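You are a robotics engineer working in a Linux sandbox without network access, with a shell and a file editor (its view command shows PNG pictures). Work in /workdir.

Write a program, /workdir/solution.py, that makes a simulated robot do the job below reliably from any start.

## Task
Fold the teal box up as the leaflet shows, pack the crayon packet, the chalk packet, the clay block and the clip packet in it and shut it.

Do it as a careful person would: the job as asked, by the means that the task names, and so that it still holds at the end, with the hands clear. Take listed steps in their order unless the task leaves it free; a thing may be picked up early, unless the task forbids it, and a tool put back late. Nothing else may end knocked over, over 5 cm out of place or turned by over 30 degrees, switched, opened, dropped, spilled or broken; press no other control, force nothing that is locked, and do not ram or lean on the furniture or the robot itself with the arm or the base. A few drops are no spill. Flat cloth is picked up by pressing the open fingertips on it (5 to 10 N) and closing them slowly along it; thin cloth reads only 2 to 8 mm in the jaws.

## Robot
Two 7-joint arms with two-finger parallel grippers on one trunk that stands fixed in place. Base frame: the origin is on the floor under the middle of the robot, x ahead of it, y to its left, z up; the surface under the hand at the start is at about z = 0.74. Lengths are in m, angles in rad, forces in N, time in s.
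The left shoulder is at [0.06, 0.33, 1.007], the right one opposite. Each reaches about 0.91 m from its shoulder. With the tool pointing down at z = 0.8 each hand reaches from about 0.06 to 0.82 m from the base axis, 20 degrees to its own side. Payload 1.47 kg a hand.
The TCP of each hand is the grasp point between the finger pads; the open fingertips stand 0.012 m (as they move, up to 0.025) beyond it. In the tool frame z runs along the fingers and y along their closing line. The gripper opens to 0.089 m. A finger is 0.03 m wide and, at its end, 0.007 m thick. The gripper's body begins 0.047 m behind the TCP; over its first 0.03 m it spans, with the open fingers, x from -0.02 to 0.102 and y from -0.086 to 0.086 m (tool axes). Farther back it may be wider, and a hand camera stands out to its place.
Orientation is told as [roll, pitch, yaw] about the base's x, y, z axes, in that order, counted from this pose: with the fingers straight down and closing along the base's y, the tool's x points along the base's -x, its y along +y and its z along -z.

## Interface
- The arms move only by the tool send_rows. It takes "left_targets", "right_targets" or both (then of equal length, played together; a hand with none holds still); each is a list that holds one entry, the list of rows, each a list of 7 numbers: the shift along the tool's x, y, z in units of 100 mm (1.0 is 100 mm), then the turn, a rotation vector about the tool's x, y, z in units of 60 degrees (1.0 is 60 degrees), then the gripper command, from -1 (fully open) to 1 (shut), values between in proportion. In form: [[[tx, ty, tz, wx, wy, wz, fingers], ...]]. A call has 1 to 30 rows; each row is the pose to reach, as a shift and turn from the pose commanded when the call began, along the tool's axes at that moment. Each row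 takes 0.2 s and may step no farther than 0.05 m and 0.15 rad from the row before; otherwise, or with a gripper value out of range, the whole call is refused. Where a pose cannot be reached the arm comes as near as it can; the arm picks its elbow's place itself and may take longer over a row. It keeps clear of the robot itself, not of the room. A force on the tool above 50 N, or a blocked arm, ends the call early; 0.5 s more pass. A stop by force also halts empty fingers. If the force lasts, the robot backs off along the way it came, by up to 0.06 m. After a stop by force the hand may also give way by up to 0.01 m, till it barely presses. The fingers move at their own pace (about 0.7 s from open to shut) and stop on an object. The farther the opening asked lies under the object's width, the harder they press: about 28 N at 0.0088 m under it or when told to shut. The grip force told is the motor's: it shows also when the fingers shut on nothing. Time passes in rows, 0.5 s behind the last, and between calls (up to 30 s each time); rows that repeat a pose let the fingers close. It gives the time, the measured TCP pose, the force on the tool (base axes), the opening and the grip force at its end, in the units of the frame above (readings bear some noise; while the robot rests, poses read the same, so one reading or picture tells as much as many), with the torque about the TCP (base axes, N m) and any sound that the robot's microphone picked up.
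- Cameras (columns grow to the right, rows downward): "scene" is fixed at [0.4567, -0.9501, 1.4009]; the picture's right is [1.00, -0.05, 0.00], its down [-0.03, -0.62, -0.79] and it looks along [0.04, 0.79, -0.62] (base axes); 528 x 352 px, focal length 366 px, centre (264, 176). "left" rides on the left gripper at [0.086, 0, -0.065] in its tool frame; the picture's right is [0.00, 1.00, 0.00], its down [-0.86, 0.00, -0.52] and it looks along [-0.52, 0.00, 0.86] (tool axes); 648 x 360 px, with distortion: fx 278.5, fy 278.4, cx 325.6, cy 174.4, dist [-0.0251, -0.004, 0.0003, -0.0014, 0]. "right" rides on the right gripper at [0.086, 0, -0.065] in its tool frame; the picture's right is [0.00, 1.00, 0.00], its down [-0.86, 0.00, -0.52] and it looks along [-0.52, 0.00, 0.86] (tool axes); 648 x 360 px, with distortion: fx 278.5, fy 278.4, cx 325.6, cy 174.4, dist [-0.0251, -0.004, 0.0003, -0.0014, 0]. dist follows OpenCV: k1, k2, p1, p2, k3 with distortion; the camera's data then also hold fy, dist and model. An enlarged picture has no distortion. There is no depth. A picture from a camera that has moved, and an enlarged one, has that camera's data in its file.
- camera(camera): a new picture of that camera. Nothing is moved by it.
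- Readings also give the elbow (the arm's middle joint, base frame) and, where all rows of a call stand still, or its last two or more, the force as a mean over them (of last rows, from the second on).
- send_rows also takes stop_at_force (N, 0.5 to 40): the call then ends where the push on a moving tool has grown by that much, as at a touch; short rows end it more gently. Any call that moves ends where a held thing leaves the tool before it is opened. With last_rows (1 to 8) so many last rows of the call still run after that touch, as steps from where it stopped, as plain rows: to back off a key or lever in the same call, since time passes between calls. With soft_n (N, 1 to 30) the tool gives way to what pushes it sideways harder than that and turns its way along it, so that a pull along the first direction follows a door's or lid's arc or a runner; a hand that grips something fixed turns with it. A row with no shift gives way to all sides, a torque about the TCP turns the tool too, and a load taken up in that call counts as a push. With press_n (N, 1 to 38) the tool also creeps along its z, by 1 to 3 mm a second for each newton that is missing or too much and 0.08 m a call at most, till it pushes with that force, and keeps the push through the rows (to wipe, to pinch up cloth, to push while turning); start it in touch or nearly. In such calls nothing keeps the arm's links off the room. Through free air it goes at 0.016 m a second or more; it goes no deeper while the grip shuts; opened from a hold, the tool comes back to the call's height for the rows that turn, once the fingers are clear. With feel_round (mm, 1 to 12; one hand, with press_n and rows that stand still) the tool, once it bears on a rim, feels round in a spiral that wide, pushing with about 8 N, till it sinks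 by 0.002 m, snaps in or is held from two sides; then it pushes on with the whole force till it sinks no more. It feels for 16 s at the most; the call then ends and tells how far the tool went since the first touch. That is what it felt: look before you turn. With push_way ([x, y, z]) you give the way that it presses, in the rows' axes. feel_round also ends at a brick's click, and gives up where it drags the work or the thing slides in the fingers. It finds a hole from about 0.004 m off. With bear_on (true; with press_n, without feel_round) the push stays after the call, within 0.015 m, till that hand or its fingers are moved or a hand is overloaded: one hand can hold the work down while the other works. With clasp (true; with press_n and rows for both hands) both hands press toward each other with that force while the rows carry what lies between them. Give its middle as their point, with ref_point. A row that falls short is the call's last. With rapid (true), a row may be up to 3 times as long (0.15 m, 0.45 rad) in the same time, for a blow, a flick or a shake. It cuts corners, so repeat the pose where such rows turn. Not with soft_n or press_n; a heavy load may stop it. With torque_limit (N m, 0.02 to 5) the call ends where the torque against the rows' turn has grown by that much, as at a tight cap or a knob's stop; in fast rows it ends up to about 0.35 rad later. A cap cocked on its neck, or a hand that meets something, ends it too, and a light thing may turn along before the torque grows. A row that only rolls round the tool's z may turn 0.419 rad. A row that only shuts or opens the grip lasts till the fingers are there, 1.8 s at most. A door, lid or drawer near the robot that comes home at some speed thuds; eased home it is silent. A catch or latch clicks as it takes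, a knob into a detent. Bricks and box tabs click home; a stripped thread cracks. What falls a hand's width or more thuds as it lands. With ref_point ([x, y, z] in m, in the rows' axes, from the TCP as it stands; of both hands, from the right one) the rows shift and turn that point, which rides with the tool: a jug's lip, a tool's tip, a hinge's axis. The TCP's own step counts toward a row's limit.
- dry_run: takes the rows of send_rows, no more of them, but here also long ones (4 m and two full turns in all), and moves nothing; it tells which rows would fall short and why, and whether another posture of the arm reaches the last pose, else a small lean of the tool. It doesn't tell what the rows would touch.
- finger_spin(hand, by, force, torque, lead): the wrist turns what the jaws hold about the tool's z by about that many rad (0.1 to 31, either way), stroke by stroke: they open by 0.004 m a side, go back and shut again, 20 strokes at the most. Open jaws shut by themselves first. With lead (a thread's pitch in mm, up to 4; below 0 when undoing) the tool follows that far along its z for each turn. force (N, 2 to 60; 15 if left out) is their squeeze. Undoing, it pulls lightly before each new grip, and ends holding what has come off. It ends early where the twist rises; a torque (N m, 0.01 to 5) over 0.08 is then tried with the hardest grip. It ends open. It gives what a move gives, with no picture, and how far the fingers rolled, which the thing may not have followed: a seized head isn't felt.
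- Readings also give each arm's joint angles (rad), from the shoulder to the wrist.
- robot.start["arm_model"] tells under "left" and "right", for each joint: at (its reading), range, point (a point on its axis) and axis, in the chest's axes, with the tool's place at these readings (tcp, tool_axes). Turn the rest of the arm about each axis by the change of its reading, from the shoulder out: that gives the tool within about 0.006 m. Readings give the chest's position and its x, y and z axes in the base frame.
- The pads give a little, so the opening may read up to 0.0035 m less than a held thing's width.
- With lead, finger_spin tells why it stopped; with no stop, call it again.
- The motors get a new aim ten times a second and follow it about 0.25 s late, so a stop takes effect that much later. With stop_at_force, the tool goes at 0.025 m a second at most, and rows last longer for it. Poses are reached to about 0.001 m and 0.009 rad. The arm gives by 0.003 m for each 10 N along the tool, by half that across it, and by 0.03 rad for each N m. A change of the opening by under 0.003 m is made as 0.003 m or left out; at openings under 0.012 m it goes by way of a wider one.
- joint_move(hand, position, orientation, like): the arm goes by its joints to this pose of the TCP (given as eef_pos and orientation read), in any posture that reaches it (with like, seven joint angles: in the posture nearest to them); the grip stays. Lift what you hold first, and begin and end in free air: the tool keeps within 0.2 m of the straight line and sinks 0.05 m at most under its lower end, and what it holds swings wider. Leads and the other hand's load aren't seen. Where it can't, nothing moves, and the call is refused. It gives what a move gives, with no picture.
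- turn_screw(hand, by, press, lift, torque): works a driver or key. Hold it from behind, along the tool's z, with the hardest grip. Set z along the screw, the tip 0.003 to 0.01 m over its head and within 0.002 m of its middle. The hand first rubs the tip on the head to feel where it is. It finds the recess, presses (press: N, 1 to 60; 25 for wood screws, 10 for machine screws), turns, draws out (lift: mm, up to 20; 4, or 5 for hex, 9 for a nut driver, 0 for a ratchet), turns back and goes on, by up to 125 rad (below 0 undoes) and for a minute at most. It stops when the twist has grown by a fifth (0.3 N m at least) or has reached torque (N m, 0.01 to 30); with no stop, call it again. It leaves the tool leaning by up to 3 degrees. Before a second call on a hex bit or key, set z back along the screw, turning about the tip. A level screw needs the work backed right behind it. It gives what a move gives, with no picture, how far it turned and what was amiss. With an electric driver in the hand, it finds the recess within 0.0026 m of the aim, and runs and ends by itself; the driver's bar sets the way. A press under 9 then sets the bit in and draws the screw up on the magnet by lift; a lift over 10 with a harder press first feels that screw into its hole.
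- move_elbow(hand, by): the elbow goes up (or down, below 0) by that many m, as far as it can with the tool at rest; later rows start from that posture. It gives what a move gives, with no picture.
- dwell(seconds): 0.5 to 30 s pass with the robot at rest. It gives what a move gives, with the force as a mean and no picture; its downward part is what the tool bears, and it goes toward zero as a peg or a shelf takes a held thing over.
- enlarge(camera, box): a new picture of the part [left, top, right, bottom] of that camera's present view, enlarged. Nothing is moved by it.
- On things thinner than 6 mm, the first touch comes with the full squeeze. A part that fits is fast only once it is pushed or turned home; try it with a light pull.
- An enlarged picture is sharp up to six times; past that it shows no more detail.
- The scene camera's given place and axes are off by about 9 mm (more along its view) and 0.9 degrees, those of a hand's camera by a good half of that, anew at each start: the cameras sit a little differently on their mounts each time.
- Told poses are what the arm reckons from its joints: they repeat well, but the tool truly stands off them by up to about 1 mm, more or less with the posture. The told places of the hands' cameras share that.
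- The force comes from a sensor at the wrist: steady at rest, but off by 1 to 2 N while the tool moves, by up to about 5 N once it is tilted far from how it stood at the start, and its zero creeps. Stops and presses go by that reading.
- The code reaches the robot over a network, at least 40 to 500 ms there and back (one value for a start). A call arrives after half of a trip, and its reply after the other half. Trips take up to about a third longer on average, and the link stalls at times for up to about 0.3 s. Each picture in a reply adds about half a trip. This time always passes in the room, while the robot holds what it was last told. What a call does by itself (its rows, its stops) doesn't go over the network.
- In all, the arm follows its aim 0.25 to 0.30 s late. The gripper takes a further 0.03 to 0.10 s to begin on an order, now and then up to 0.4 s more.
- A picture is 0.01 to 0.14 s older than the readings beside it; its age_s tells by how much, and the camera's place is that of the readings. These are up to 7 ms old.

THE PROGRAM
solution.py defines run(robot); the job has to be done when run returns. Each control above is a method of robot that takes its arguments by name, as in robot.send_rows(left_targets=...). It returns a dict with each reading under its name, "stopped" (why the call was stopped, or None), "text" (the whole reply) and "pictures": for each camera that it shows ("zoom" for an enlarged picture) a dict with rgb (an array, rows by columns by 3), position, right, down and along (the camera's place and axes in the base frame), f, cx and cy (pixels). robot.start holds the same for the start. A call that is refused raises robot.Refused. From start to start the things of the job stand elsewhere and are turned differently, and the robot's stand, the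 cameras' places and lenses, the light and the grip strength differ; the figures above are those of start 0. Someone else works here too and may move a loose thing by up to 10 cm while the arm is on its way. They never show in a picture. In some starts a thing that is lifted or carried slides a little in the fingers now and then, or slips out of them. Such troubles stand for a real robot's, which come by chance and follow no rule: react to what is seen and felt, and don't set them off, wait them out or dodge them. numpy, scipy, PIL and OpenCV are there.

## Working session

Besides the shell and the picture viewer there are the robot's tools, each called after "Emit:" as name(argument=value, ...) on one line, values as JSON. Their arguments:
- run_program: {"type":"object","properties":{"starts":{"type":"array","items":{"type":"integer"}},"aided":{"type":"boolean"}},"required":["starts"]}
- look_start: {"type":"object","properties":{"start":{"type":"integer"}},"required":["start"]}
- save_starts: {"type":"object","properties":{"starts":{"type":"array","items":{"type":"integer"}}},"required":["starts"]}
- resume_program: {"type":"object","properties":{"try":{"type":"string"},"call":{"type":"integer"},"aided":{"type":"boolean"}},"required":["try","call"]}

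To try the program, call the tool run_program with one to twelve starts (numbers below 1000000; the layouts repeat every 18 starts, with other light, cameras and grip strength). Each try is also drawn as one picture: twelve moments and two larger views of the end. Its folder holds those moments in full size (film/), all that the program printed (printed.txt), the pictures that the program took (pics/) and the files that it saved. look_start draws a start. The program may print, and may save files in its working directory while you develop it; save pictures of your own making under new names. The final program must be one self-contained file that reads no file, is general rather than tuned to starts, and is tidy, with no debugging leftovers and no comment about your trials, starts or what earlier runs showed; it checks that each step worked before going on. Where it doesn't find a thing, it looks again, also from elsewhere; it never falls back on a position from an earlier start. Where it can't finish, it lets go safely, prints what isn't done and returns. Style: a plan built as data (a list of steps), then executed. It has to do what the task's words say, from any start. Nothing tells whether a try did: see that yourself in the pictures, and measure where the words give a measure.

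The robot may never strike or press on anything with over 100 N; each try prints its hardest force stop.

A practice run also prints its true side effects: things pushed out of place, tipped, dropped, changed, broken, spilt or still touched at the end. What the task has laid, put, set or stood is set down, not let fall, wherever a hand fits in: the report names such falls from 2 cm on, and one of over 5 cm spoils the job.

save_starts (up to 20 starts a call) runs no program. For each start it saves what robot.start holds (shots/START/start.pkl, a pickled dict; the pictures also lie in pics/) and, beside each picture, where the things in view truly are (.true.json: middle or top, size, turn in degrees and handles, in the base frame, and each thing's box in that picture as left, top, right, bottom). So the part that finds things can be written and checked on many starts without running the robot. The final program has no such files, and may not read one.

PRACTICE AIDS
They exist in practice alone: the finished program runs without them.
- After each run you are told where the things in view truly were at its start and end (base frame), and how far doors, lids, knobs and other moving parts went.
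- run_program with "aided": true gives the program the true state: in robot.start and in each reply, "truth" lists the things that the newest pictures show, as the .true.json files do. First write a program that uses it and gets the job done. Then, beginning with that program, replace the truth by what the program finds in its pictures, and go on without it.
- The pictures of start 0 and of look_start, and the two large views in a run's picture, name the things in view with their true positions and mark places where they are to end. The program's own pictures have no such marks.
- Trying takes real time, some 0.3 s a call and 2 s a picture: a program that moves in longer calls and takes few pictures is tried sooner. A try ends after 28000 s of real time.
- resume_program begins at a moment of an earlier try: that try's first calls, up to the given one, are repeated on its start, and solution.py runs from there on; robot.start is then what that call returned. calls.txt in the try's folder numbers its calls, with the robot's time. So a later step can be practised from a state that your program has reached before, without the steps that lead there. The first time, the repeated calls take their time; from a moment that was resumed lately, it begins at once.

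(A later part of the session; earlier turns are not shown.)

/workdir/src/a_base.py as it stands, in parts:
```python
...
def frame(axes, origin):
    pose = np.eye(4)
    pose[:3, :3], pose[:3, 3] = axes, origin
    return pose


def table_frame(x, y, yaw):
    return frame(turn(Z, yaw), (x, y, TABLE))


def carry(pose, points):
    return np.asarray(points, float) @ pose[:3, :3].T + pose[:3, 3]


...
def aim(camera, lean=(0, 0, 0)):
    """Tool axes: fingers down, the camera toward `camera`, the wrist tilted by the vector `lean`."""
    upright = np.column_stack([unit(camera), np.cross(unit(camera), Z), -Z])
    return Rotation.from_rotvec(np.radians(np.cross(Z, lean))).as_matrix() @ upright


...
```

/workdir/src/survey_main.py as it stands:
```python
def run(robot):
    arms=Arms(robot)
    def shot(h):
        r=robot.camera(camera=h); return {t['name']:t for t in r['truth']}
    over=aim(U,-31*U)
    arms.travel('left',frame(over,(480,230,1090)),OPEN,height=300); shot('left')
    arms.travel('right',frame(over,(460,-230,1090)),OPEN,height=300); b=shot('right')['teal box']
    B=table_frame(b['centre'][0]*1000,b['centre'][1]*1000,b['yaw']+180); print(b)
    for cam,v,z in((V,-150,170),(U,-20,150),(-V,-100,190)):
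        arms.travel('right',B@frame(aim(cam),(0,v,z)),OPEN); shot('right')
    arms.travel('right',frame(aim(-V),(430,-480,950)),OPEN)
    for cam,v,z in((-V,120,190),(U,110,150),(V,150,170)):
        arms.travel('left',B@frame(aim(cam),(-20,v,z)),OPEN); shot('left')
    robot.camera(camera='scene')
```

View /workdir/start0/pics/000_scene.png

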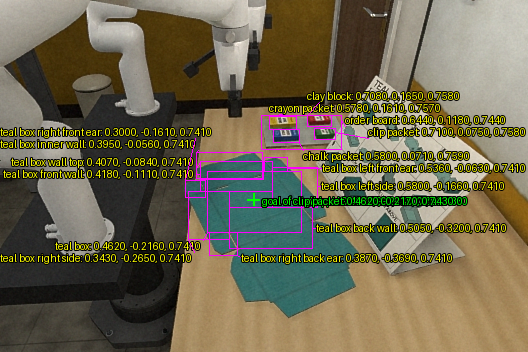

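```bash
cd /workdir; cat mock.py; cat mont.py; cat topv.py; ls shots/0 shots/0/pics; cat shots/0/pics/000_scene.true.json | head -c 5000
```

```text
"""kinematic stand-in: checks row limits, reach, joint ranges and hand-to-hand clearance"""
import numpy as np,pickle,json,sys,runpy
from scipy.spatial.transform import Rotation as Rot
R0=np.diag([-1.,1,-1])
class Refused(Exception): pass
def rv(a,t):
    K=np.array([[0,-a[2],a[1]],[a[2],0,-a[0]],[-a[1],a[0],0]]); return np.eye(3)+np.sin(t)*K+(1-np.cos(t))*K@K
class Arm:
    def __init__(s,m,c):
        s.at=np.array(m['at']); s.ax=np.array(m['axis']); s.ax/=np.linalg.norm(s.ax,axis=1)[:,None]; s.pt=np.array(m['point'])+c; s.rg=np.array(m['range'])
        s.tcp=np.array(m['tcp'])+c; s.R=np.array(m['tool_axes']).T; s.q=s.at.copy()
    def fk(s,q):
        R=np.eye(3);p=np.zeros(3);A=[];P=[]
        for i in range(7):
            A.append(R@s.ax[i]);P.append(R@s.pt[i]+p)
            r=rv(s.ax[i],q[i]-s.at[i]); p=p+R@(s.pt[i]-r@s.pt[i]); R=R@r
        M=np.eye(4);M[:3,:3]=R@s.R;M[:3,3]=R@s.tcp+p
        return M,np.array(A),np.array(P)
    def ik(s,G):
        q=s.q.copy()
        for it in range(25):
            M,A,P=s.fk(q); e=np.r_[G[:3,3]-M[:3,3],0.3*Rot.from_matrix(G[:3,:3]@M[:3,:3].T).as_rotvec()]
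            if np.abs(e).max()<1e-4 and it>0: break
            J=np.vstack([np.cross(A,M[:3,3]-P).T,0.3*A.T]); Ji=J.T@np.linalg.inv(J@J.T+1e-4*np.eye(6)); dq=Ji@e
            if it==0:
                up=np.r_[np.cross(A[:3],P[3]-P[:3])[:,2],0,0,0,0]; dq+=(np.eye(7)-Ji@J)@up*0.5
            q=np.clip(q+dq*min(1,0.3/np.abs(dq).max()),s.rg[:,0],s.rg[:,1])
        s.q=q; return np.linalg.norm(e[:3]),np.linalg.norm(e[3:])/0.3
def tipz(w): return 12+np.sqrt(55**2-(w/2-9)**2)-42.01
def boxes(w):
    t=tipz(w); h=w/2
    B=[]
    for sg in(-1,1):
        B+=[(-15,15,*sorted((sg*h,sg*(h+6))),t-9,t),(-16,16,*sorted((sg*h,sg*(h+15))),t-48,t-9),(-16,16,*sorted((sg*h,sg*(h+30))),t-58,t-48)]
    B+=[(-20,20,-min(55+h,86),min(55+h,86),-80,t-58),(-40,40,-55,55,-150,-48),(20,104,-22,22,-85,-47),(-62,-20,-20,20,-125,-70),(-48,48,-48,48,-290,-150)]
    return np.array(B,float)
def cloud(M,w):
    pts=[]
    for b in boxes(w):
        g=[np.linspace(b[2*i],b[2*i+1],int((b[2*i+1]-b[2*i])/14)+2) for i in range(3)]
        pts.append(np.stack(np.meshgrid(*g),-1).reshape(-1,3))
    return np.vstack(pts)/1000@M[:3,:3].T+M[:3,3]
def dist(M,w,pts):
    p=(pts-M[:3,3])@M[:3,:3]*1000; b=boxes(w)
    d=np.maximum(b[None,:,0::2]-p[:,None],p[:,None]-b[None,:,1::2])
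    return (np.linalg.norm(np.maximum(d,0),axis=2)+np.minimum(d.max(2),0)).min()
class Robot:
    Refused=Refused
    def __init__(s,n):
        s.start=pickle.load(open(f'/workdir/shots/{n}/start.pkl','rb')); s.n=n
        tr={}
        for c in('scene','left','right'):
            for t in json.load(open(f'/workdir/shots/{n}/pics/000_{c}.true.json'))['things']: tr[t['name']]=t
        s.tr=list(tr.values()); s.start['truth']=s.tr
        s.arm={h:Arm(s.start['arm_model'][h],np.array(s.start['chest position'])) for h in('left','right')}
        s.cmd={}; s.w={h:89. for h in s.arm}; s.t=0; s.calls=0
        for h in s.arm:
            M=np.eye(4);M[:3,:3]=Rot.from_euler('xyz',s.start[h+'_orientation']).as_matrix()@R0;M[:3,3]=s.start[h+'_eef_pos']; s.cmd[h]=M
        s.at=dict(s.cmd); s.f={h:0 for h in s.arm}
    def reply(s):
        r={'stopped':None,'text':'','time_s':s.t,'truth':s.tr,'pictures':{}}
        for h,a in s.arm.items():
            M=s.at[h]; r.update({h+'_eef_pos':list(M[:3,3]),h+'_orientation':list(Rot.from_matrix(M[:3,:3]@R0).as_euler('xyz')),h+'_contact_force':[0,0,s.f[h]],h+'_torque':[0,0,0],h+'_gripper_width':s.w[h]/1000,h+'_grip_force':0,h+'_joint angles':list(a.q)})
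        return r
    def camera(s,camera): s.calls+=1; return dict(s.reply(),pictures=s.start['pictures'])
    def dwell(s,seconds): s.t+=seconds; s.calls+=1; return s.reply()
    def send_rows(s,left_targets=None,right_targets=None,**kw):
        json.dumps([left_targets,right_targets,kw])
        rows={h:np.array(t[0]) for h,t in(('left',left_targets),('right',right_targets)) if t}; base=dict(s.cmd); s.calls+=1
        n=len(next(iter(rows.values()))); assert 1<=n<=30; worst={}
        def note(k,v): worst[k]=min(worst.get(k,1e9),v)
        for i in range(n):
            for h,L in rows.items():
                D=np.eye(4);D[:3,:3]=Rot.from_rotvec(L[i,3:6]*np.pi/3).as_matrix();D[:3,3]=L[i,:3]/10; G=base[h]@D; S=np.linalg.inv(s.cmd[h])@G
                r=Rot.from_matrix(S[:3,:3]).as_rotvec()
                if np.linalg.norm(S[:3,3])>0.05 or np.linalg.norm(r)>(0.419 if np.abs(r[:2]).max()<1e-4 else 0.15): raise Refused('step %s'%h)
                s.cmd[h]=G; s.w[h]=(1-L[i,6])*44.5; G=G.copy(); pen=0.743-cloud(G,s.w[h])[:,2].min(); s.f[h]=max(0,pen*1900)
                G[2,3]+=max(0,pen); s.at[h]=G; e=s.arm[h].ik(G)
                if e[0]>0.002 or e[1]>0.02: note(h+' short mm',-e[0]*1000); note(h+' short deg',-np.degrees(e[1]))
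                q=s.arm[h].q
                if abs(q[6])>2.85: note(h+' j7',-abs(q[6]))
                if q[3]<3.2 and np.linalg.norm(s.arm[h].fk(q)[2][4]-s.arm[h].pt[0])>0.635: note(h+' stretched',-np.linalg.norm(s.arm[h].fk(q)[2][4]-s.arm[h].pt[0]))
            d=dist(s.at['left'],s.w['left'],cloud(s.at['right'],s.w['right']))
            if d<20: note('hands',d)
            P={h:s.arm[h].fk(s.arm[h].q)[2] for h in s.arm}
            seg={h:np.vstack([np.linspace(P[h][3],P[h][4],12),np.linspace(P[h][4],P[h][6],4)]) for h in P}
            d=min(np.linalg.norm(seg['left'][:,None]-seg['right'][None],axis=2).min()*1000-100,dist(s.at['left'],s.w['left'],seg['right'])-50,dist(s.at['right'],s.w['right'],seg['left'])-50)
            if d<25: note('arms',d)
        s.t+=0.2*n+0.6
        if worst: print('   MOCK call',s.calls,'t=%.0f'%s.t,{k:round(float(v),3) for k,v in worst.items()})
        return s.reply()
if __name__=='__main__':
    for n in sys.argv[1:]:
        r=Robot(int(n)); runpy.run_path('/workdir/solution.py')['run'](r); print('== start',n,'calls',r.calls,'t %.0f'%r.t)
import sys
from PIL import Image
def mont(files,out,cols=3,scale=1.0):
    ims=[Image.open(f).convert('RGB') for f in files]
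    if scale!=1: ims=[i.resize((int(i.width*scale),int(i.height*scale)),Image.LANCZOS) for i in ims]
    w=max(i.width for i in ims);h=max(i.height for i in ims)
    W=Image.new('RGB',(w*cols,h*((len(ims)+cols-1)//cols)))
    for k,i in enumerate(ims): W.paste(i,((k%cols)*w,(k//cols)*h))
    W.save(out)
if __name__=='__main__':
    mont(sys.argv[4:],sys.argv[1],int(sys.argv[2]),float(sys.argv[3]))
import numpy as np,cv2,json,pickle
def proj(c,P):
    d=P-np.array(c['position']); z=d@np.array(c['along'])
    return np.stack([c['cx']+c['f']*(d@np.array(c['right']))/z,c['cy']+c['f']*(d@np.array(c['down']))/z],-1)
ims=[]
S=330
for s in range(18):
    st=pickle.load(open(f'shots/{s}/start.pkl','rb')); c=st['pictures']['scene']
    xs=1.05-np.arange(int(0.9*S))/S; ys=0.5-np.arange(int(1.3*S))/S
    X,Y=np.meshgrid(xs,ys,indexing='ij'); uv=proj(c,np.stack([X,Y,np.full_like(X,0.74)],-1)).astype(np.float32)
    im=cv2.remap(c['rgb'][...,::-1].copy(),uv[...,0],uv[...,1],cv2.INTER_LINEAR)
    tr={}
    for cam in('scene','left','right'):
        for t in json.load(open(f'shots/{s}/pics/000_{cam}.true.json'))['things']: tr[t['name']]=t
    px=lambda x,y:(int((0.5-y)*S),int((1.05-x)*S))
    b=tr['teal box']; o=tr.get('order board')
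    print(s,b['centre'][:2],round((b['yaw']+360)%360-180),'dL %.2f'%np.hypot(b['centre'][0]-.06,b['centre'][1]-.33),'board',o and (o['centre'][:2],o['yaw']), 'chest',np.round(st['chest position'],3), [k for k in tr if 'teal' not in k and 'packet' not in k and k not in('clay block','order board')])
    cv2.circle(im,px(0.06,0.33),int(0.7*S),(0,0,255),1)
    for x in(0.3,0.5,0.7): cv2.line(im,px(x,0.5),px(x,0.47),(0,255,255),1)
    cv2.line(im,px(0.15,0),px(0.25,0),(0,255,255),1)
    cv2.putText(im,str(s),(5,20),0,0.7,(0,255,255),2); ims.append(im)
for k in range(2):
    cv2.imwrite(f'v/top{k}.png',np.vstack([np.hstack(ims[k*9+i*3:k*9+i*3+3]) for i in range(3)]))
shots/0:
pics
start.pkl

shots/0/pics:
000_left.json
000_left.png
000_left.true.json
000_right.json
000_right.png
000_right.true.json
000_scene.json
000_scene.png
000_scene.true.json
{"time_s": 0.0, "things": [{"name": "teal box", "centre": [0.462, -0.216, 0.741], "size": [0.203, 0.173, 0.003], "yaw": -157.0, "tilt": 0, "foot_top_z": [0.74, 0.743], "box": [207, 171, 301, 232]}, {"name": "crayon packet", "centre": [0.578, 0.161, 0.757], "size": [0.052, 0.09, 0.016], "yaw": -88.0, "tilt": 0, "foot_top_z": [0.749, 0.765], "box": [269, 116, 296, 129]}, {"name": "teal box inside", "top": [0.462, -0.217, 0.743], "size": [0.176, 0.136], "yaw": -157.0}, {"name": "chalk packet", "centre": [0.58, 0.071, 0.759], "size": [0.044, 0.082, 0.02], "yaw": -88.0, "tilt": 0, "foot_top_z": [0.749, 0.769], "box": [273, 129, 299, 142]}, {"name": "clay block", "centre": [0.708, 0.165, 0.758], "size": [0.04, 0.075, 0.018], "yaw": -88.0, "tilt": 0, "foot_top_z": [0.749, 0.767], "box": [307, 115, 331, 126]}, {"name": "clip packet", "centre": [0.71, 0.075, 0.758], "size": [0.04, 0.06, 0.018], "yaw": -88.0, "tilt": 0, "foot_top_z": [0.749, 0.767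], "box": [314, 128, 335, 139]}, {"name": "teal box front wall", "centre": [0.418, -0.111, 0.741], "moves": "turns", "axis": [0.92, 0.38, 0.0], "pivot": [0.428, -0.136, 0.741], "now": -0.0, "shut_open": [90.0, 0.0], "box": [200, 161, 272, 191]}, {"name": "teal box wall top", "centre": [0.407, -0.084, 0.741], "moves": "turns", "axis": [0.92, 0.38, 0.0], "pivot": [0.408, -0.087, 0.741], "now": -0.0, "shut_open": [90.0, 0.0], "box": [200, 161, 263, 179]}, {"name": "teal box inner wall", "centre": [0.395, -0.056, 0.741], "handles": [[0.388, -0.04, 0.741]], "moves": "turns", "axis": [0.92, 0.38, 0.0], "pivot": [0.405, -0.081, 0.741], "now": -0.0, "shut_open": [90.0, 0.0], "box": [196, 152, 262, 178]}, {"name": "teal box right side", "centre": [0.343, -0.265, 0.741], "moves": "turns", "axis": [-0.38, 0.92, 0.0], "pivot": [0.368, -0.255, 0.741], "now": 0.0, "shut_open": [90.0, 0.0], "box": [188, 191, 229, 239]}, {"name": "teal box right front ear", "centre": [0.3, -0.161, 0.741], "handles": [[0.295, -0.138, 0.741]], "moves": "turns", "axis": [0.92, 0.38, 0.0], "pivot": [0.311, -0.188, 0.741], "now": -0.0, "shut_open": [90.0, 0.0], "box": [185, 180, 205, 197]}, {"name": "order board", "centre": [0.644, 0.118, 0.744], "size": [0.18, 0.27, 0.009], "yaw": -88.0, "tilt": 0, "foot_top_z": [0.74, 0.749], "box": [261, 115, 341, 149]}, {"name": "teal box left side", "centre": [0.58, -0.166, 0.741], "moves": "turns", "axis": [0.38, -0.92, 0.0], "pivot": [0.555, -0.177, 0.741], "now": 0.0, "shut_open": [90.0, 0.0], "box": [272, 167, 317, 207]}, {"name": "teal box left front ear", "centre": [0.536, -0.063, 0.741], "handles": [[0.518, -0.046, 0.741]], "moves": "turns", "axis": [0.92, 0.38, 0.0], "pivot": [0.548, -0.089, 0.741], "now": -0.0, "shut_open": [90.0, 0.0], "box": [264, 157, 287, 171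]}, {"name": "teal box back wall", "centre": [0.505, -0.32, 0.741], "moves": "turns", "axis": [-0.92, -0.38, 0.0], "pivot": [0.495, -0.296, 0.741], "now": -0.0, "shut_open": [90.0, 0.0], "box": [229, 207, 312, 248]}, {"name": "teal box right back ear", "centre": [0.387, -0.369, 0.741], "handles": [[0.399, -0.388, 0.741]], "moves": "turns", "axis": [-0.92, -0.38, 0.0], "pivot": [0.375, -0.342, 0.741], "now": 0.0, "shut_open": [90.0, 0.0], "box": [209, 232, 237, 255]}]}
```

```bash
cd /workdir; python3 - <<'E'
s=open('src/survey_main.py').read()
s=s.replace("B=table_frame(b['centre'][0]*1000,b['centre'][1]*1000,b['yaw']+180); print(b)","B=table_frame(b['centre'][0]*1000,b['centre'][1]*1000,b['yaw']+180); print(b)\n    W=lambda cam,p:frame(aim(cam),carry(B,p))")
s=s.replace("B@frame(aim(cam),(0,v,z))","W(cam,(0,v,z))").replace("B@frame(aim(cam),(-20,v,z))","W(cam,(-20,v,z))")
open('src/survey_main.py','w').write(s)
E
cat src/a_base.py src/c_arms.py src/survey_main.py > solution.py; python3 mock.py 1 3 11 13 15 8 2>&1 | cut -c1-200
```

```text
{'name': 'teal box', 'centre': [0.495, -0.277, 0.741], 'size': [0.203, 0.173, 0.003], 'yaw': -152.0, 'tilt': 0, 'foot_top_z': [0.74, 0.743], 'box': [106, -25, 362, 135]}
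== start 1 calls 20 t 34
{'name': 'teal box', 'centre': [0.457, -0.299, 0.741], 'size': [0.203, 0.173, 0.003], 'yaw': 148.0, 'tilt': 0, 'foot_top_z': [0.74, 0.743], 'box': [184, -25, 407, 200]}
== start 3 calls 20 t 34
{'name': 'teal box', 'centre': [0.49, -0.276, 0.741], 'size': [0.203, 0.173, 0.003], 'yaw': 180.0, 'tilt': 0, 'foot_top_z': [0.74, 0.743], 'box': [248, 84, 374, 204]}
== start 11 calls 20 t 33
{'name': 'teal box', 'centre': [0.571, -0.254, 0.741], 'size': [0.203, 0.173, 0.003], 'yaw': -169.0, 'tilt': 0, 'foot_top_z': [0.74, 0.743], 'box': [200, 122, 354, 256]}
== start 13 calls 20 t 34
{'name': 'teal box', 'centre': [0.421, -0.174, 0.741], 'size': [0.203, 0.173, 0.003], 'yaw': 176.0, 'tilt': 0, 'foot_top_z': [0.74, 0.743], 'box': [224, 33, 356, 174]}
== start 15 calls 20 t 34
{'name': 'teal box', 'centre': [0.392, -0.173, 0.741], 'size': [0.203, 0.173, 0.003], 'yaw': -172.0, 'tilt': 0, 'foot_top_z': [0.74, 0.743], 'box': [180, -11, 337, 156]}
== start 8 calls 20 t 34
```

Emit:
run_program(starts=[1,3,11,13,15,8], aided=true)

```text
start 1: the program ran to its end; ended at 39 s after 20 calls; force stops 0; side effects: none; picture: runs/041_start1/film.png
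truly, at the start (base frame, m): teal box middle [0.495, -0.277, 0.741], turned -152.0 degrees; crayon packet middle [0.661, 0.21, 0.757], turned -175.0 degrees; teal box inside top [0.495, -0.278, 0.743], turned -152.0 degrees; chalk packet middle [0.572, 0.202, 0.759], turned -175.0 degrees; clay block middle [0.674, 0.081, 0.758], turned -175.0 degrees; clip packet middle [0.584, 0.072, 0.758], turned -175.0 degrees; teal box left side middle [0.608, -0.216, 0.741], turned to 0.0 degrees (shut 90.0, open 0.0); teal box left front ear middle [0.554, -0.117, 0.741], turned to -0.0 degrees (shut 90.0, open 0.0); teal box front wall middle [0.441, -0.177, 0.741], turned to -0.0 degrees (shut 90.0, open 0.0); teal box left back ear middle [0.661, -0.315, 0.741], turned to 0.0 degrees (shut 90.0, open 0.0); teal box wall top middle [0.427, -0.15, 0.741], turned to -0.0 degrees (shut 90.0, open 0.0); teal box inner wall middle [0.413, -0.124, 0.741], turned to -0.0 degrees (shut 90.0, open 0.0); teal box back wall middle [0.548, -0.376, 0.741], turned to -0.0 degrees (shut 90.0, open 0.0); box leaflet middle [0.832, -0.285, 0.873], turned -77.0 degrees; order board middle [0.623, 0.141, 0.744], turned -175.0 degrees; teal box right side middle [0.382, -0.337, 0.741], turned to 0.0 degrees (shut 90.0, open 0.0)
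truly, at the end (base frame, m): teal box middle [0.495, -0.277, 0.741], turned -152.0 degrees; teal box inside top [0.495, -0.278, 0.743], turned -152.0 degrees; chalk packet middle [0.572, 0.202, 0.759], turned -175.0 degrees; clay block middle [0.674, 0.081, 0.758], turned -175.0 degrees; clip packet middle [0.584, 0.072, 0.758], turned -175.0 degrees; teal box wall top middle [0.427, -0.15, 0.741], turned to -0.0 degrees (shut 90.0, open 0.0); teal box inner wall middle [0.413, -0.124, 0.741], turned to -0.0 degrees (shut 90.0, open 0.0); teal box front wall middle [0.441, -0.177, 0.741], turned to -0.0 degrees (shut 90.0, open 0.0); teal box right front ear middle [0.329, -0.238, 0.741], turned to -0.0 degrees (shut 90.0, open 0.0); teal box right back ear middle [0.435, -0.436, 0.741], turned to 0.0 degrees (shut 90.0, open 0.0); teal box right lid wing middle [0.497, -0.53, 0.741], turned to 0.0 degrees (shut 90.0, open 0.0); teal box left front ear middle [0.554, -0.117, 0.741], turned to -0.0 degrees (shut 90.0, open 0.0); teal box right side middle [0.382, -0.337, 0.741], turned to 0.0 degrees (shut 90.0, open 0.0); teal box back wall middle [0.548, -0.376, 0.741], turned to -0.0 degrees (shut 90.0, open 0.0); teal box lid middle [0.599, -0.472, 0.741], turned to 0.0 degrees (shut 90.0, open 0.0); teal box left side middle [0.608, -0.216, 0.741], turned to 0.0 degrees (shut 90.0, open 0.0)
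truly, parts that move: teal box left side turns from 90 (shut) to 0 (open) degrees: 0 at the start, 0 to 0 on the way, 0 at the end; teal box left front ear turns from 90 (shut) to 0 (open) degrees: -0 at the start, -0 to -0 on the way, -0 at the end; teal box front wall turns from 90 (shut) to 0 (open) degrees: -0 at the start, -0 to -0 on the way, -0 at the end; teal box left back ear turns from 90 (shut) to 0 (open) degrees: 0 at the start, 0 to 0 on the way, 0 at the end; teal box wall top turns from 90 (shut) to 0 (open) degrees: -0 at the start, -0 to -0 on the way, -0 at the end; teal box inner wall turns from 90 (shut) to 0 (open) degrees: -0 at the start, -0 to -0 on the way, -0 at the end; teal box back wall turns from 90 (shut) to 0 (open) degrees: -0 at the start, -0 to -0 on the way, -0 at the end; teal box right side turns from 90 (shut) to 0 (open) degrees: 0 at the start, 0 to 0 on the way, 0 at the end
{'name': 'teal box', 'centre': [0.495, -0.277, 0.741], 'size': [0.203, 0.173, 0.003], 'yaw': -152.0, 'tilt': 0, 'foot_top_z': [0.74, 0.743]}

start 3: the program ran to its end; ended at 41 s after 20 calls; force stops 0; side effects: none; picture: runs/041_start3/film.png
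truly, at the start (base frame, m): teal box middle [0.457, -0.299, 0.741], turned 148.0 degrees; crayon packet middle [0.696, 0.048, 0.757], turned 79.0 degrees; teal box inside top [0.456, -0.301, 0.743], turned 148.0 degrees; chalk packet middle [0.713, 0.137, 0.759], turned 79.0 degrees; clay block middle [0.569, 0.073, 0.758], turned 79.0 degrees; clip packet middle [0.586, 0.162, 0.758], turned 79.0 degrees; teal box front wall middle [0.518, -0.203, 0.741], turned to -0.0 degrees (shut 90.0, open 0.0); teal box wall top middle [0.533, -0.178, 0.741], turned to -0.0 degrees (shut 90.0, open 0.0); teal box right side middle [0.349, -0.231, 0.741], turned to 0.0 degrees (shut 90.0, open 0.0); teal box right front ear middle [0.409, -0.136, 0.741], turned to 0.0 degrees (shut 90.0, open 0.0); teal box inner wall middle [0.549, -0.153, 0.741], turned to -0.0 degrees (shut 90.0, open 0.0); teal box back wall middle [0.397, -0.395, 0.741], turned to -0.0 degrees (shut 90.0, open 0.0); teal box left side middle [0.566, -0.367, 0.741], turned to -0.0 degrees (shut 90.0, open 0.0); teal box left front ear middle [0.626, -0.272, 0.741], turned to -0.0 degrees (shut 90.0, open 0.0); teal box right back ear middle [0.289, -0.326, 0.741], turned to 0.0 degrees (shut 90.0, open 0.0); teal box left back ear middle [0.506, -0.463, 0.741], turned to 0.0 degrees (shut 90.0, open 0.0)
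truly, at the end (base frame, m): teal box middle [0.457, -0.299, 0.741], turned 148.0 degrees; crayon packet middle [0.696, 0.048, 0.757], turned 79.0 degrees; teal box inside top [0.456, -0.301, 0.743], turned 148.0 degrees; chalk packet middle [0.713, 0.137, 0.759], turned 79.0 degrees; clay block middle [0.569, 0.073, 0.758], turned 79.0 degrees; clip packet middle [0.586, 0.162, 0.758], turned 79.0 degrees; teal box wall top middle [0.533, -0.178, 0.741], turned to -0.0 degrees (shut 90.0, open 0.0); teal box inner wall middle [0.549, -0.153, 0.741], turned to -0.0 degrees (shut 90.0, open 0.0); teal box front wall middle [0.518, -0.203, 0.741], turned to -0.0 degrees (shut 90.0, open 0.0); teal box right front ear middle [0.409, -0.136, 0.741], turned to 0.0 degrees (shut 90.0, open 0.0); teal box left lid wing middle [0.438, -0.552, 0.741], turned to 0.0 degrees (shut 90.0, open 0.0); teal box left back ear middle [0.506, -0.463, 0.741], turned to 0.0 degrees (shut 90.0, open 0.0); teal box lid middle [0.34, -0.487, 0.741], turned to -0.0 degrees (shut 90.0, open 0.0); teal box back wall middle [0.397, -0.395, 0.741], turned to -0.0 degrees (shut 90.0, open 0.0); teal box left front ear middle [0.626, -0.272, 0.741], turned to -0.0 degrees (shut 90.0, open 0.0); teal box right side middle [0.349, -0.231, 0.741], turned to 0.0 degrees (shut 90.0, open 0.0)
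truly, parts that move: teal box front wall turns from 90 (shut) to 0 (open) degrees: -0 at the start, -0 to -0 on the way, -0 at the end; teal box wall top turns from 90 (shut) to 0 (open) degrees: -0 at the start, -0 to -0 on the way, -0 at the end; teal box right side turns from 90 (shut) to 0 (open) degrees: 0 at the start, 0 to 0 on the way, 0 at the end; teal box right front ear turns from 90 (shut) to 0 (open) degrees: 0 at the start, 0 to 0 on the way, 0 at the end; teal box inner wall turns from 90 (shut) to 0 (open) degrees: -0 at the start, -0 to -0 on the way, -0 at the end; teal box back wall turns from 90 (shut) to 0 (open) degrees: -0 at the start, -0 to -0 on the way, -0 at the end; teal box left side turns from 90 (shut) to 0 (open) degrees: -0 at the start, -0 to -0 on the way, -0 at the end; teal box left front ear turns from 90 (shut) to 0 (open) degrees: -0 at the start, -0 to -0 on the way, -0 at the end
{'name': 'teal box', 'centre': [0.457, -0.299, 0.741], 'size': [0.203, 0.173, 0.003], 'yaw': 148.0, 'tilt': 0, 'foot_top_z': [0.74, 0.743]}

start 11: the program ran to its end; ended at 39 s after 20 calls; force stops 0; side effects: none; picture: runs/041_start11/film.png
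truly, at the start (base frame, m): teal box middle [0.49, -0.276, 0.741], turned 180.0 degrees; crayon packet middle [0.437, 0.079, 0.757], turned -88.0 degrees; teal box inside top [0.49, -0.277, 0.743], turned 180.0 degrees; chalk packet middle [0.441, -0.011, 0.759], turned -88.0 degrees; clay block middle [0.567, 0.084, 0.758], turned -88.0 degrees; clip packet middle [0.571, -0.006, 0.758], turned -88.0 degrees; teal box right side middle [0.362, -0.275, 0.741], turned to 0.0 degrees (shut 90.0, open 0.0); order board middle [0.504, 0.036, 0.744], turned -88.0 degrees; teal box right front ear middle [0.362, -0.162, 0.741], turned to -0.0 degrees (shut 90.0, open 0.0); teal box right back ear middle [0.361, -0.387, 0.741], turned to 0.0 degrees (shut 90.0, open 0.0); teal box front wall middle [0.49, -0.162, 0.741], turned to -0.0 degrees (shut 90.0, open 0.0); teal box wall top middle [0.49, -0.132, 0.741], turned to -0.0 degrees (shut 90.0, open 0.0); teal box back wall middle [0.489, -0.389, 0.741], turned to -0.0 degrees (shut 90.0, open 0.0); teal box inner wall middle [0.491, -0.103, 0.741], turned to -0.0 degrees (shut 90.0, open 0.0); teal box left side middle [0.618, -0.276, 0.741], turned to 0.0 degrees (shut 90.0, open 0.0); teal box right lid wing middle [0.371, -0.5, 0.741], turned to 0.0 degrees (shut 90.0, open 0.0)
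truly, at the end (base frame, m): teal box middle [0.49, -0.276, 0.741], turned 180.0 degrees; crayon packet middle [0.437, 0.079, 0.757], turned -88.0 degrees; teal box inside top [0.49, -0.277, 0.743], turned 180.0 degrees; chalk packet middle [0.441, -0.011, 0.759], turned -88.0 degrees; clay block middle [0.567, 0.084, 0.758], turned -88.0 degrees; clip packet middle [0.571, -0.006, 0.758], turned -88.0 degrees; teal box wall top middle [0.49, -0.132, 0.741], turned to -0.0 degrees (shut 90.0, open 0.0); teal box inner wall middle [0.491, -0.103, 0.741], turned to -0.0 degrees (shut 90.0, open 0.0); teal box front wall middle [0.49, -0.162, 0.741], turned to -0.0 degrees (shut 90.0, open 0.0); teal box right front ear middle [0.362, -0.162, 0.741], turned to -0.0 degrees (shut 90.0, open 0.0); teal box lid middle [0.489, -0.497, 0.741], turned to 0.0 degrees (shut 90.0, open 0.0); teal box right lid wing middle [0.371, -0.5, 0.741], turned to 0.0 degrees (shut 90.0, open 0.0); teal box left front ear middle [0.618, -0.164, 0.741], turned to -0.0 degrees (shut 90.0, open 0.0); order board middle [0.504, 0.036, 0.744], turned -88.0 degrees; teal box back wall middle [0.489, -0.389, 0.741], turned to -0.0 degrees (shut 90.0, open 0.0); teal box right back ear middle [0.361, -0.387, 0.741], turned to 0.0 degrees (shut 90.0, open 0.0)
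truly, parts that move: teal box right side turns from 90 (shut) to 0 (open) degrees: 0 at the start, 0 to 0 on the way, 0 at the end; teal box right front ear turns from 90 (shut) to 0 (open) degrees: -0 at the start, -0 to -0 on the way, -0 at the end; teal box right back ear turns from 90 (shut) to 0 (open) degrees: 0 at the start, 0 to 0 on the way, 0 at the end; teal box front wall turns from 90 (shut) to 0 (open) degrees: -0 at the start, -0 to -0 on the way, -0 at the end; teal box wall top turns from 90 (shut) to 0 (open) degrees: -0 at the start, -0 to -0 on the way, -0 at the end; teal box back wall turns from 90 (shut) to 0 (open) degrees: -0 at the start, -0 to -0 on the way, -0 at the end; teal box inner wall turns from 90 (shut) to 0 (open) degrees: -0 at the start, -0 to -0 on the way, -0 at the end; teal box left side turns from 90 (shut) to 0 (open) degrees: 0 at the start, 0 to 0 on the way, 0 at the end
{'name': 'teal box', 'centre': [0.49, -0.276, 0.741], 'size': [0.203, 0.173, 0.003], 'yaw': 180.0, 'tilt': 0, 'foot_top_z': [0.74, 0.743]}

start 13: the program ran to its end; ended at 35 s after 20 calls; force stops 0; side effects: none; picture: runs/041_start13/film.png
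truly, at the start (base frame, m): teal box middle [0.571, -0.254, 0.741], turned -169.0 degrees; crayon packet middle [0.702, 0.025, 0.757], turned 91.0 degrees; teal box inside top [0.571, -0.256, 0.743], turned -169.0 degrees; chalk packet middle [0.701, 0.115, 0.759], turned 91.0 degrees; clay block middle [0.572, 0.024, 0.758], turned 91.0 degrees; clip packet middle [0.571, 0.114, 0.758], turned 91.0 degrees; teal box right front ear middle [0.424, -0.169, 0.741], turned to -0.0 degrees (shut 90.0, open 0.0); teal box right side middle [0.445, -0.279, 0.741], turned to 0.0 degrees (shut 90.0, open 0.0); teal box front wall middle [0.549, -0.143, 0.741], turned to -0.0 degrees (shut 90.0, open 0.0); teal box wall top middle [0.543, -0.114, 0.741], turned to -0.0 degrees (shut 90.0, open 0.0); teal box inner wall middle [0.538, -0.085, 0.741], turned to -0.0 degrees (shut 90.0, open 0.0); order board middle [0.636, 0.069, 0.744], turned 91.0 degrees; teal box right back ear middle [0.467, -0.389, 0.741], turned to 0.0 degrees (shut 90.0, open 0.0); teal box back wall middle [0.593, -0.365, 0.741], turned to -0.0 degrees (shut 90.0, open 0.0); teal box left front ear middle [0.675, -0.119, 0.741], turned to -0.0 degrees (shut 90.0, open 0.0); teal box left side middle [0.697, -0.229, 0.741], turned to 0.0 degrees (shut 90.0, open 0.0)
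truly, at the end (base frame, m): teal box middle [0.571, -0.254, 0.741], turned -169.0 degrees; crayon packet middle [0.702, 0.025, 0.757], turned 91.0 degrees; teal box inside top [0.571, -0.256, 0.743], turned -169.0 degrees; clay block middle [0.572, 0.024, 0.758], turned 91.0 degrees; clip packet middle [0.571, 0.114, 0.758], turned 91.0 degrees; teal box wall top middle [0.543, -0.114, 0.741], turned to -0.0 degrees (shut 90.0, open 0.0); teal box inner wall middle [0.538, -0.085, 0.741], turned to -0.0 degrees (shut 90.0, open 0.0); teal box front wall middle [0.549, -0.143, 0.741], turned to -0.0 degrees (shut 90.0, open 0.0); teal box right front ear middle [0.424, -0.169, 0.741], turned to -0.0 degrees (shut 90.0, open 0.0); teal box right lid wing middle [0.499, -0.497, 0.741], turned to 0.0 degrees (shut 90.0, open 0.0); teal box left front ear middle [0.675, -0.119, 0.741], turned to -0.0 degrees (shut 90.0, open 0.0); teal box right back ear middle [0.467, -0.389, 0.741], turned to 0.0 degrees (shut 90.0, open 0.0); teal box right side middle [0.445, -0.279, 0.741], turned to 0.0 degrees (shut 90.0, open 0.0); teal box left side middle [0.697, -0.229, 0.741], turned to 0.0 degrees (shut 90.0, open 0.0); order board middle [0.636, 0.069, 0.744], turned 91.0 degrees; teal box lid middle [0.614, -0.471, 0.741], turned to 0.0 degrees (shut 90.0, open 0.0)
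truly, parts that move: teal box right front ear turns from 90 (shut) to 0 (open) degrees: -0 at the start, -0 to -0 on the way, -0 at the end; teal box right side turns from 90 (shut) to 0 (open) degrees: 0 at the start, 0 to 0 on the way, 0 at the end; teal box front wall turns from 90 (shut) to 0 (open) degrees: -0 at the start, -0 to -0 on the way, -0 at the end; teal box wall top turns from 90 (shut) to 0 (open) degrees: -0 at the start, -0 to -0 on the way, -0 at the end; teal box inner wall turns from 90 (shut) to 0 (open) degrees: -0 at the start, -0 to -0 on the way, -0 at the end; teal box right back ear turns from 90 (shut) to 0 (open) degrees: 0 at the start, 0 to 0 on the way, 0 at the end; teal box back wall turns from 90 (shut) to 0 (open) degrees: -0 at the start, -0 to -0 on the way, -0 at the end; teal box left front ear turns from 90 (shut) to 0 (open) degrees: -0 at the start, -0 to -0 on the way, -0 at the end
{'name': 'teal box', 'centre': [0.571, -0.254, 0.741], 'size': [0.203, 0.173, 0.003], 'yaw': -169.0, 'tilt': 0, 'foot_top_z': [0.74, 0.743]}

start 15: the program ran to its end; ended at 43 s after 20 calls; force stops 0; side effects: none; picture: runs/041_start15/film.png
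truly, at the start (base frame, m): teal box middle [0.421, -0.174, 0.741], turned 176.0 degrees; crayon packet middle [0.499, 0.286, 0.757], turned -88.0 degrees; teal box inside top [0.421, -0.176, 0.743], turned 176.0 degrees; chalk packet middle [0.502, 0.196, 0.759], turned -88.0 degrees; clay block middle [0.629, 0.29, 0.758], turned -88.0 degrees; clip packet middle [0.632, 0.2, 0.758], turned -88.0 degrees; order board middle [0.565, 0.243, 0.744], turned -88.0 degrees; teal box right side middle [0.293, -0.165, 0.741], turned to 0.0 degrees (shut 90.0, open 0.0); teal box front wall middle [0.429, -0.061, 0.741], turned to -0.0 degrees (shut 90.0, open 0.0); teal box right front ear middle [0.301, -0.053, 0.741], turned to -0.0 degrees (shut 90.0, open 0.0); teal box wall top middle [0.431, -0.031, 0.741], turned to -0.0 degrees (shut 90.0, open 0.0); teal box inner wall middle [0.433, -0.002, 0.741], turned to -0.0 degrees (shut 90.0, open 0.0); teal box back wall middle [0.413, -0.287, 0.741], turned to -0.0 degrees (shut 90.0, open 0.0); teal box right back ear middle [0.285, -0.277, 0.741], turned to 0.0 degrees (shut 90.0, open 0.0); teal box left side middle [0.549, -0.183, 0.741], turned to 0.0 degrees (shut 90.0, open 0.0); teal box left front ear middle [0.556, -0.07, 0.741], turned to -0.0 degrees (shut 90.0, open 0.0)
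truly, at the end (base frame, m): teal box middle [0.421, -0.174, 0.741], turned 176.0 degrees; crayon packet middle [0.499, 0.286, 0.757], turned -88.0 degrees; teal box inside top [0.421, -0.176, 0.743], turned 176.0 degrees; chalk packet middle [0.502, 0.196, 0.759], turned -88.0 degrees; clay block middle [0.629, 0.29, 0.758], turned -88.0 degrees; clip packet middle [0.632, 0.2, 0.758], turned -88.0 degrees; teal box wall top middle [0.431, -0.031, 0.741], turned to -0.0 degrees (shut 90.0, open 0.0); teal box inner wall middle [0.433, -0.002, 0.741], turned to -0.0 degrees (shut 90.0, open 0.0); teal box front wall middle [0.429, -0.061, 0.741], turned to -0.0 degrees (shut 90.0, open 0.0); teal box right front ear middle [0.301, -0.053, 0.741], turned to -0.0 degrees (shut 90.0, open 0.0); teal box lid flap middle [0.398, -0.498, 0.741], turned to 0.0 degrees (shut 90.0, open 0.0); teal box lid middle [0.405, -0.395, 0.741], turned to 0.0 degrees (shut 90.0, open 0.0); teal box left front ear middle [0.556, -0.07, 0.741], turned to -0.0 degrees (shut 90.0, open 0.0); teal box left lid wing middle [0.522, -0.406, 0.741], turned to 0.0 degrees (shut 90.0, open 0.0); teal box right side middle [0.293, -0.165, 0.741], turned to 0.0 degrees (shut 90.0, open 0.0); teal box right lid wing middle [0.288, -0.39, 0.741], turned to 0.0 degrees (shut 90.0, open 0.0)
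truly, parts that move: teal box right side turns from 90 (shut) to 0 (open) degrees: 0 at the start, 0 to 0 on the way, 0 at the end; teal box front wall turns from 90 (shut) to 0 (open) degrees: -0 at the start, -0 to -0 on the way, -0 at the end; teal box right front ear turns from 90 (shut) to 0 (open) degrees: -0 at the start, -0 to -0 on the way, -0 at the end; teal box wall top turns from 90 (shut) to 0 (open) degrees: -0 at the start, -0 to -0 on the way, -0 at the end; teal box inner wall turns from 90 (shut) to 0 (open) degrees: -0 at the start, -0 to -0 on the way, -0 at the end; teal box back wall turns from 90 (shut) to 0 (open) degrees: -0 at the start, -0 to -0 on the way, -0 at the end; teal box right back ear turns from 90 (shut) to 0 (open) degrees: 0 at the start, 0 to 0 on the way, 0 at the end; teal box left side turns from 90 (shut) to 0 (open) degrees: 0 at the start, 0 to 0 on the way, 0 at the end
{'name': 'teal box', 'centre': [0.421, -0.174, 0.741], 'size': [0.203, 0.173, 0.003], 'yaw': 176.0, 'tilt': 0, 'foot_top_z': [0.74, 0.743]}

start 8: the program ran to its end; ended at 39 s after 20 calls; force stops 0; side effects: none; picture: runs/041_start8/film.png
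truly, at the start (base frame, m): teal box middle [0.392, -0.173, 0.741], turned -172.0 degrees; crayon packet middle [0.466, 0.224, 0.757], turned 129.0 degrees; teal box inside top [0.392, -0.175, 0.743], turned -172.0 degrees; chalk packet middle [0.41, 0.294, 0.759], turned 129.0 degrees; clay block middle [0.365, 0.143, 0.758], turned 129.0 degrees; clip packet middle [0.308, 0.213, 0.758], turned 129.0 degrees; order board middle [0.387, 0.219, 0.744], turned 129.0 degrees; teal box front wall middle [0.376, -0.061, 0.741], turned to -0.0 degrees (shut 90.0, open 0.0); teal box wall top middle [0.372, -0.031, 0.741], turned to -0.0 degrees (shut 90.0, open 0.0); teal box inner wall middle [0.368, -0.002, 0.741], turned to -0.0 degrees (shut 90.0, open 0.0); teal box left front ear middle [0.503, -0.044, 0.741], turned to -0.0 degrees (shut 90.0, open 0.0); teal box right front ear middle [0.25, -0.079, 0.741], turned to -0.0 degrees (shut 90.0, open 0.0); teal box left side middle [0.519, -0.155, 0.741], turned to 0.0 degrees (shut 90.0, open 0.0); teal box right side middle [0.265, -0.191, 0.741], turned to 0.0 degrees (shut 90.0, open 0.0); teal box back wall middle [0.408, -0.285, 0.741], turned to -0.0 degrees (shut 90.0, open 0.0); teal box left back ear middle [0.534, -0.267, 0.741], turned to 0.0 degrees (shut 90.0, open 0.0)
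truly, at the end (base frame, m): teal box middle [0.392, -0.173, 0.741], turned -172.0 degrees; crayon packet middle [0.466, 0.224, 0.757], turned 129.0 degrees; teal box inside top [0.392, -0.175, 0.743], turned -172.0 degrees; chalk packet middle [0.41, 0.294, 0.759], turned 129.0 degrees; clay block middle [0.365, 0.143, 0.758], turned 129.0 degrees; clip packet middle [0.308, 0.213, 0.758], turned 129.0 degrees; teal box wall top middle [0.372, -0.031, 0.741], turned to -0.0 degrees (shut 90.0, open 0.0); teal box inner wall middle [0.368, -0.002, 0.741], turned to -0.0 degrees (shut 90.0, open 0.0); teal box front wall middle [0.376, -0.061, 0.741], turned to -0.0 degrees (shut 90.0, open 0.0); teal box right front ear middle [0.25, -0.079, 0.741], turned to -0.0 degrees (shut 90.0, open 0.0); teal box lid flap middle [0.437, -0.494, 0.741], turned to 0.0 degrees (shut 90.0, open 0.0); teal box lid middle [0.423, -0.392, 0.741], turned to 0.0 degrees (shut 90.0, open 0.0); teal box left front ear middle [0.503, -0.044, 0.741], turned to -0.0 degrees (shut 90.0, open 0.0); teal box right side middle [0.265, -0.191, 0.741], turned to 0.0 degrees (shut 90.0, open 0.0); teal box right lid wing middle [0.306, -0.412, 0.741], turned to 0.0 degrees (shut 90.0, open 0.0); teal box left lid wing middle [0.539, -0.379, 0.741], turned to 0.0 degrees (shut 90.0, open 0.0)
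truly, parts that move: teal box front wall turns from 90 (shut) to 0 (open) degrees: -0 at the start, -0 to -0 on the way, -0 at the end; teal box wall top turns from 90 (shut) to 0 (open) degrees: -0 at the start, -0 to -0 on the way, -0 at the end; teal box inner wall turns from 90 (shut) to 0 (open) degrees: -0 at the start, -0 to -0 on the way, -0 at the end; teal box left front ear turns from 90 (shut) to 0 (open) degrees: -0 at the start, -0 to -0 on the way, -0 at the end; teal box right front ear turns from 90 (shut) to 0 (open) degrees: -0 at the start, -0 to -0 on the way, -0 at the end; teal box left side turns from 90 (shut) to 0 (open) degrees: 0 at the start, 0 to 0 on the way, 0 at the end; teal box right side turns from 90 (shut) to 0 (open) degrees: 0 at the start, 0 to 0 on the way, 0 at the end; teal box back wall turns from 90 (shut) to 0 (open) degrees: -0 at the start, -0 to -0 on the way, -0 at the end
{'name': 'teal box', 'centre': [0.392, -0.173, 0.741], 'size': [0.203, 0.173, 0.003], 'yaw': -172.0, 'tilt': 0, 'foot_top_z': [0.74, 0.743]}
```

```bash
ls /workdir/runs | tail -7
```

```text
040_start9
041_start1
041_start11
041_start13
041_start15
041_start3
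041_start8
```

```bash
cd /workdir; ls runs/041_start1 runs/041_start1/pics; cat runs/041_start1/pics/*3_left.json 2>/dev/null | head -c 900; python3 mont.py v/a.png 3 1 $(ls runs/041_start1/pics/*.png | tail -9); python3 mont.py v/b.png 3 1 $(ls runs/041_start15/pics/*.png | tail -9)
```

```text
runs/041_start1:
calls.txt
film
film.png
pics
printed.txt
solution.py

runs/041_start1/pics:
000_left.json
000_left.png
000_right.json
000_right.png
000_scene.json
000_scene.png
004_left.json
004_left.png
008_right.json
008_right.png
011_right.json
011_right.png
013_right.json
013_right.png
016_right.json
016_right.png
020_left.json
020_left.png
022_left.json
022_left.png
025_left.json
025_left.png
026_scene.json
026_scene.png
```

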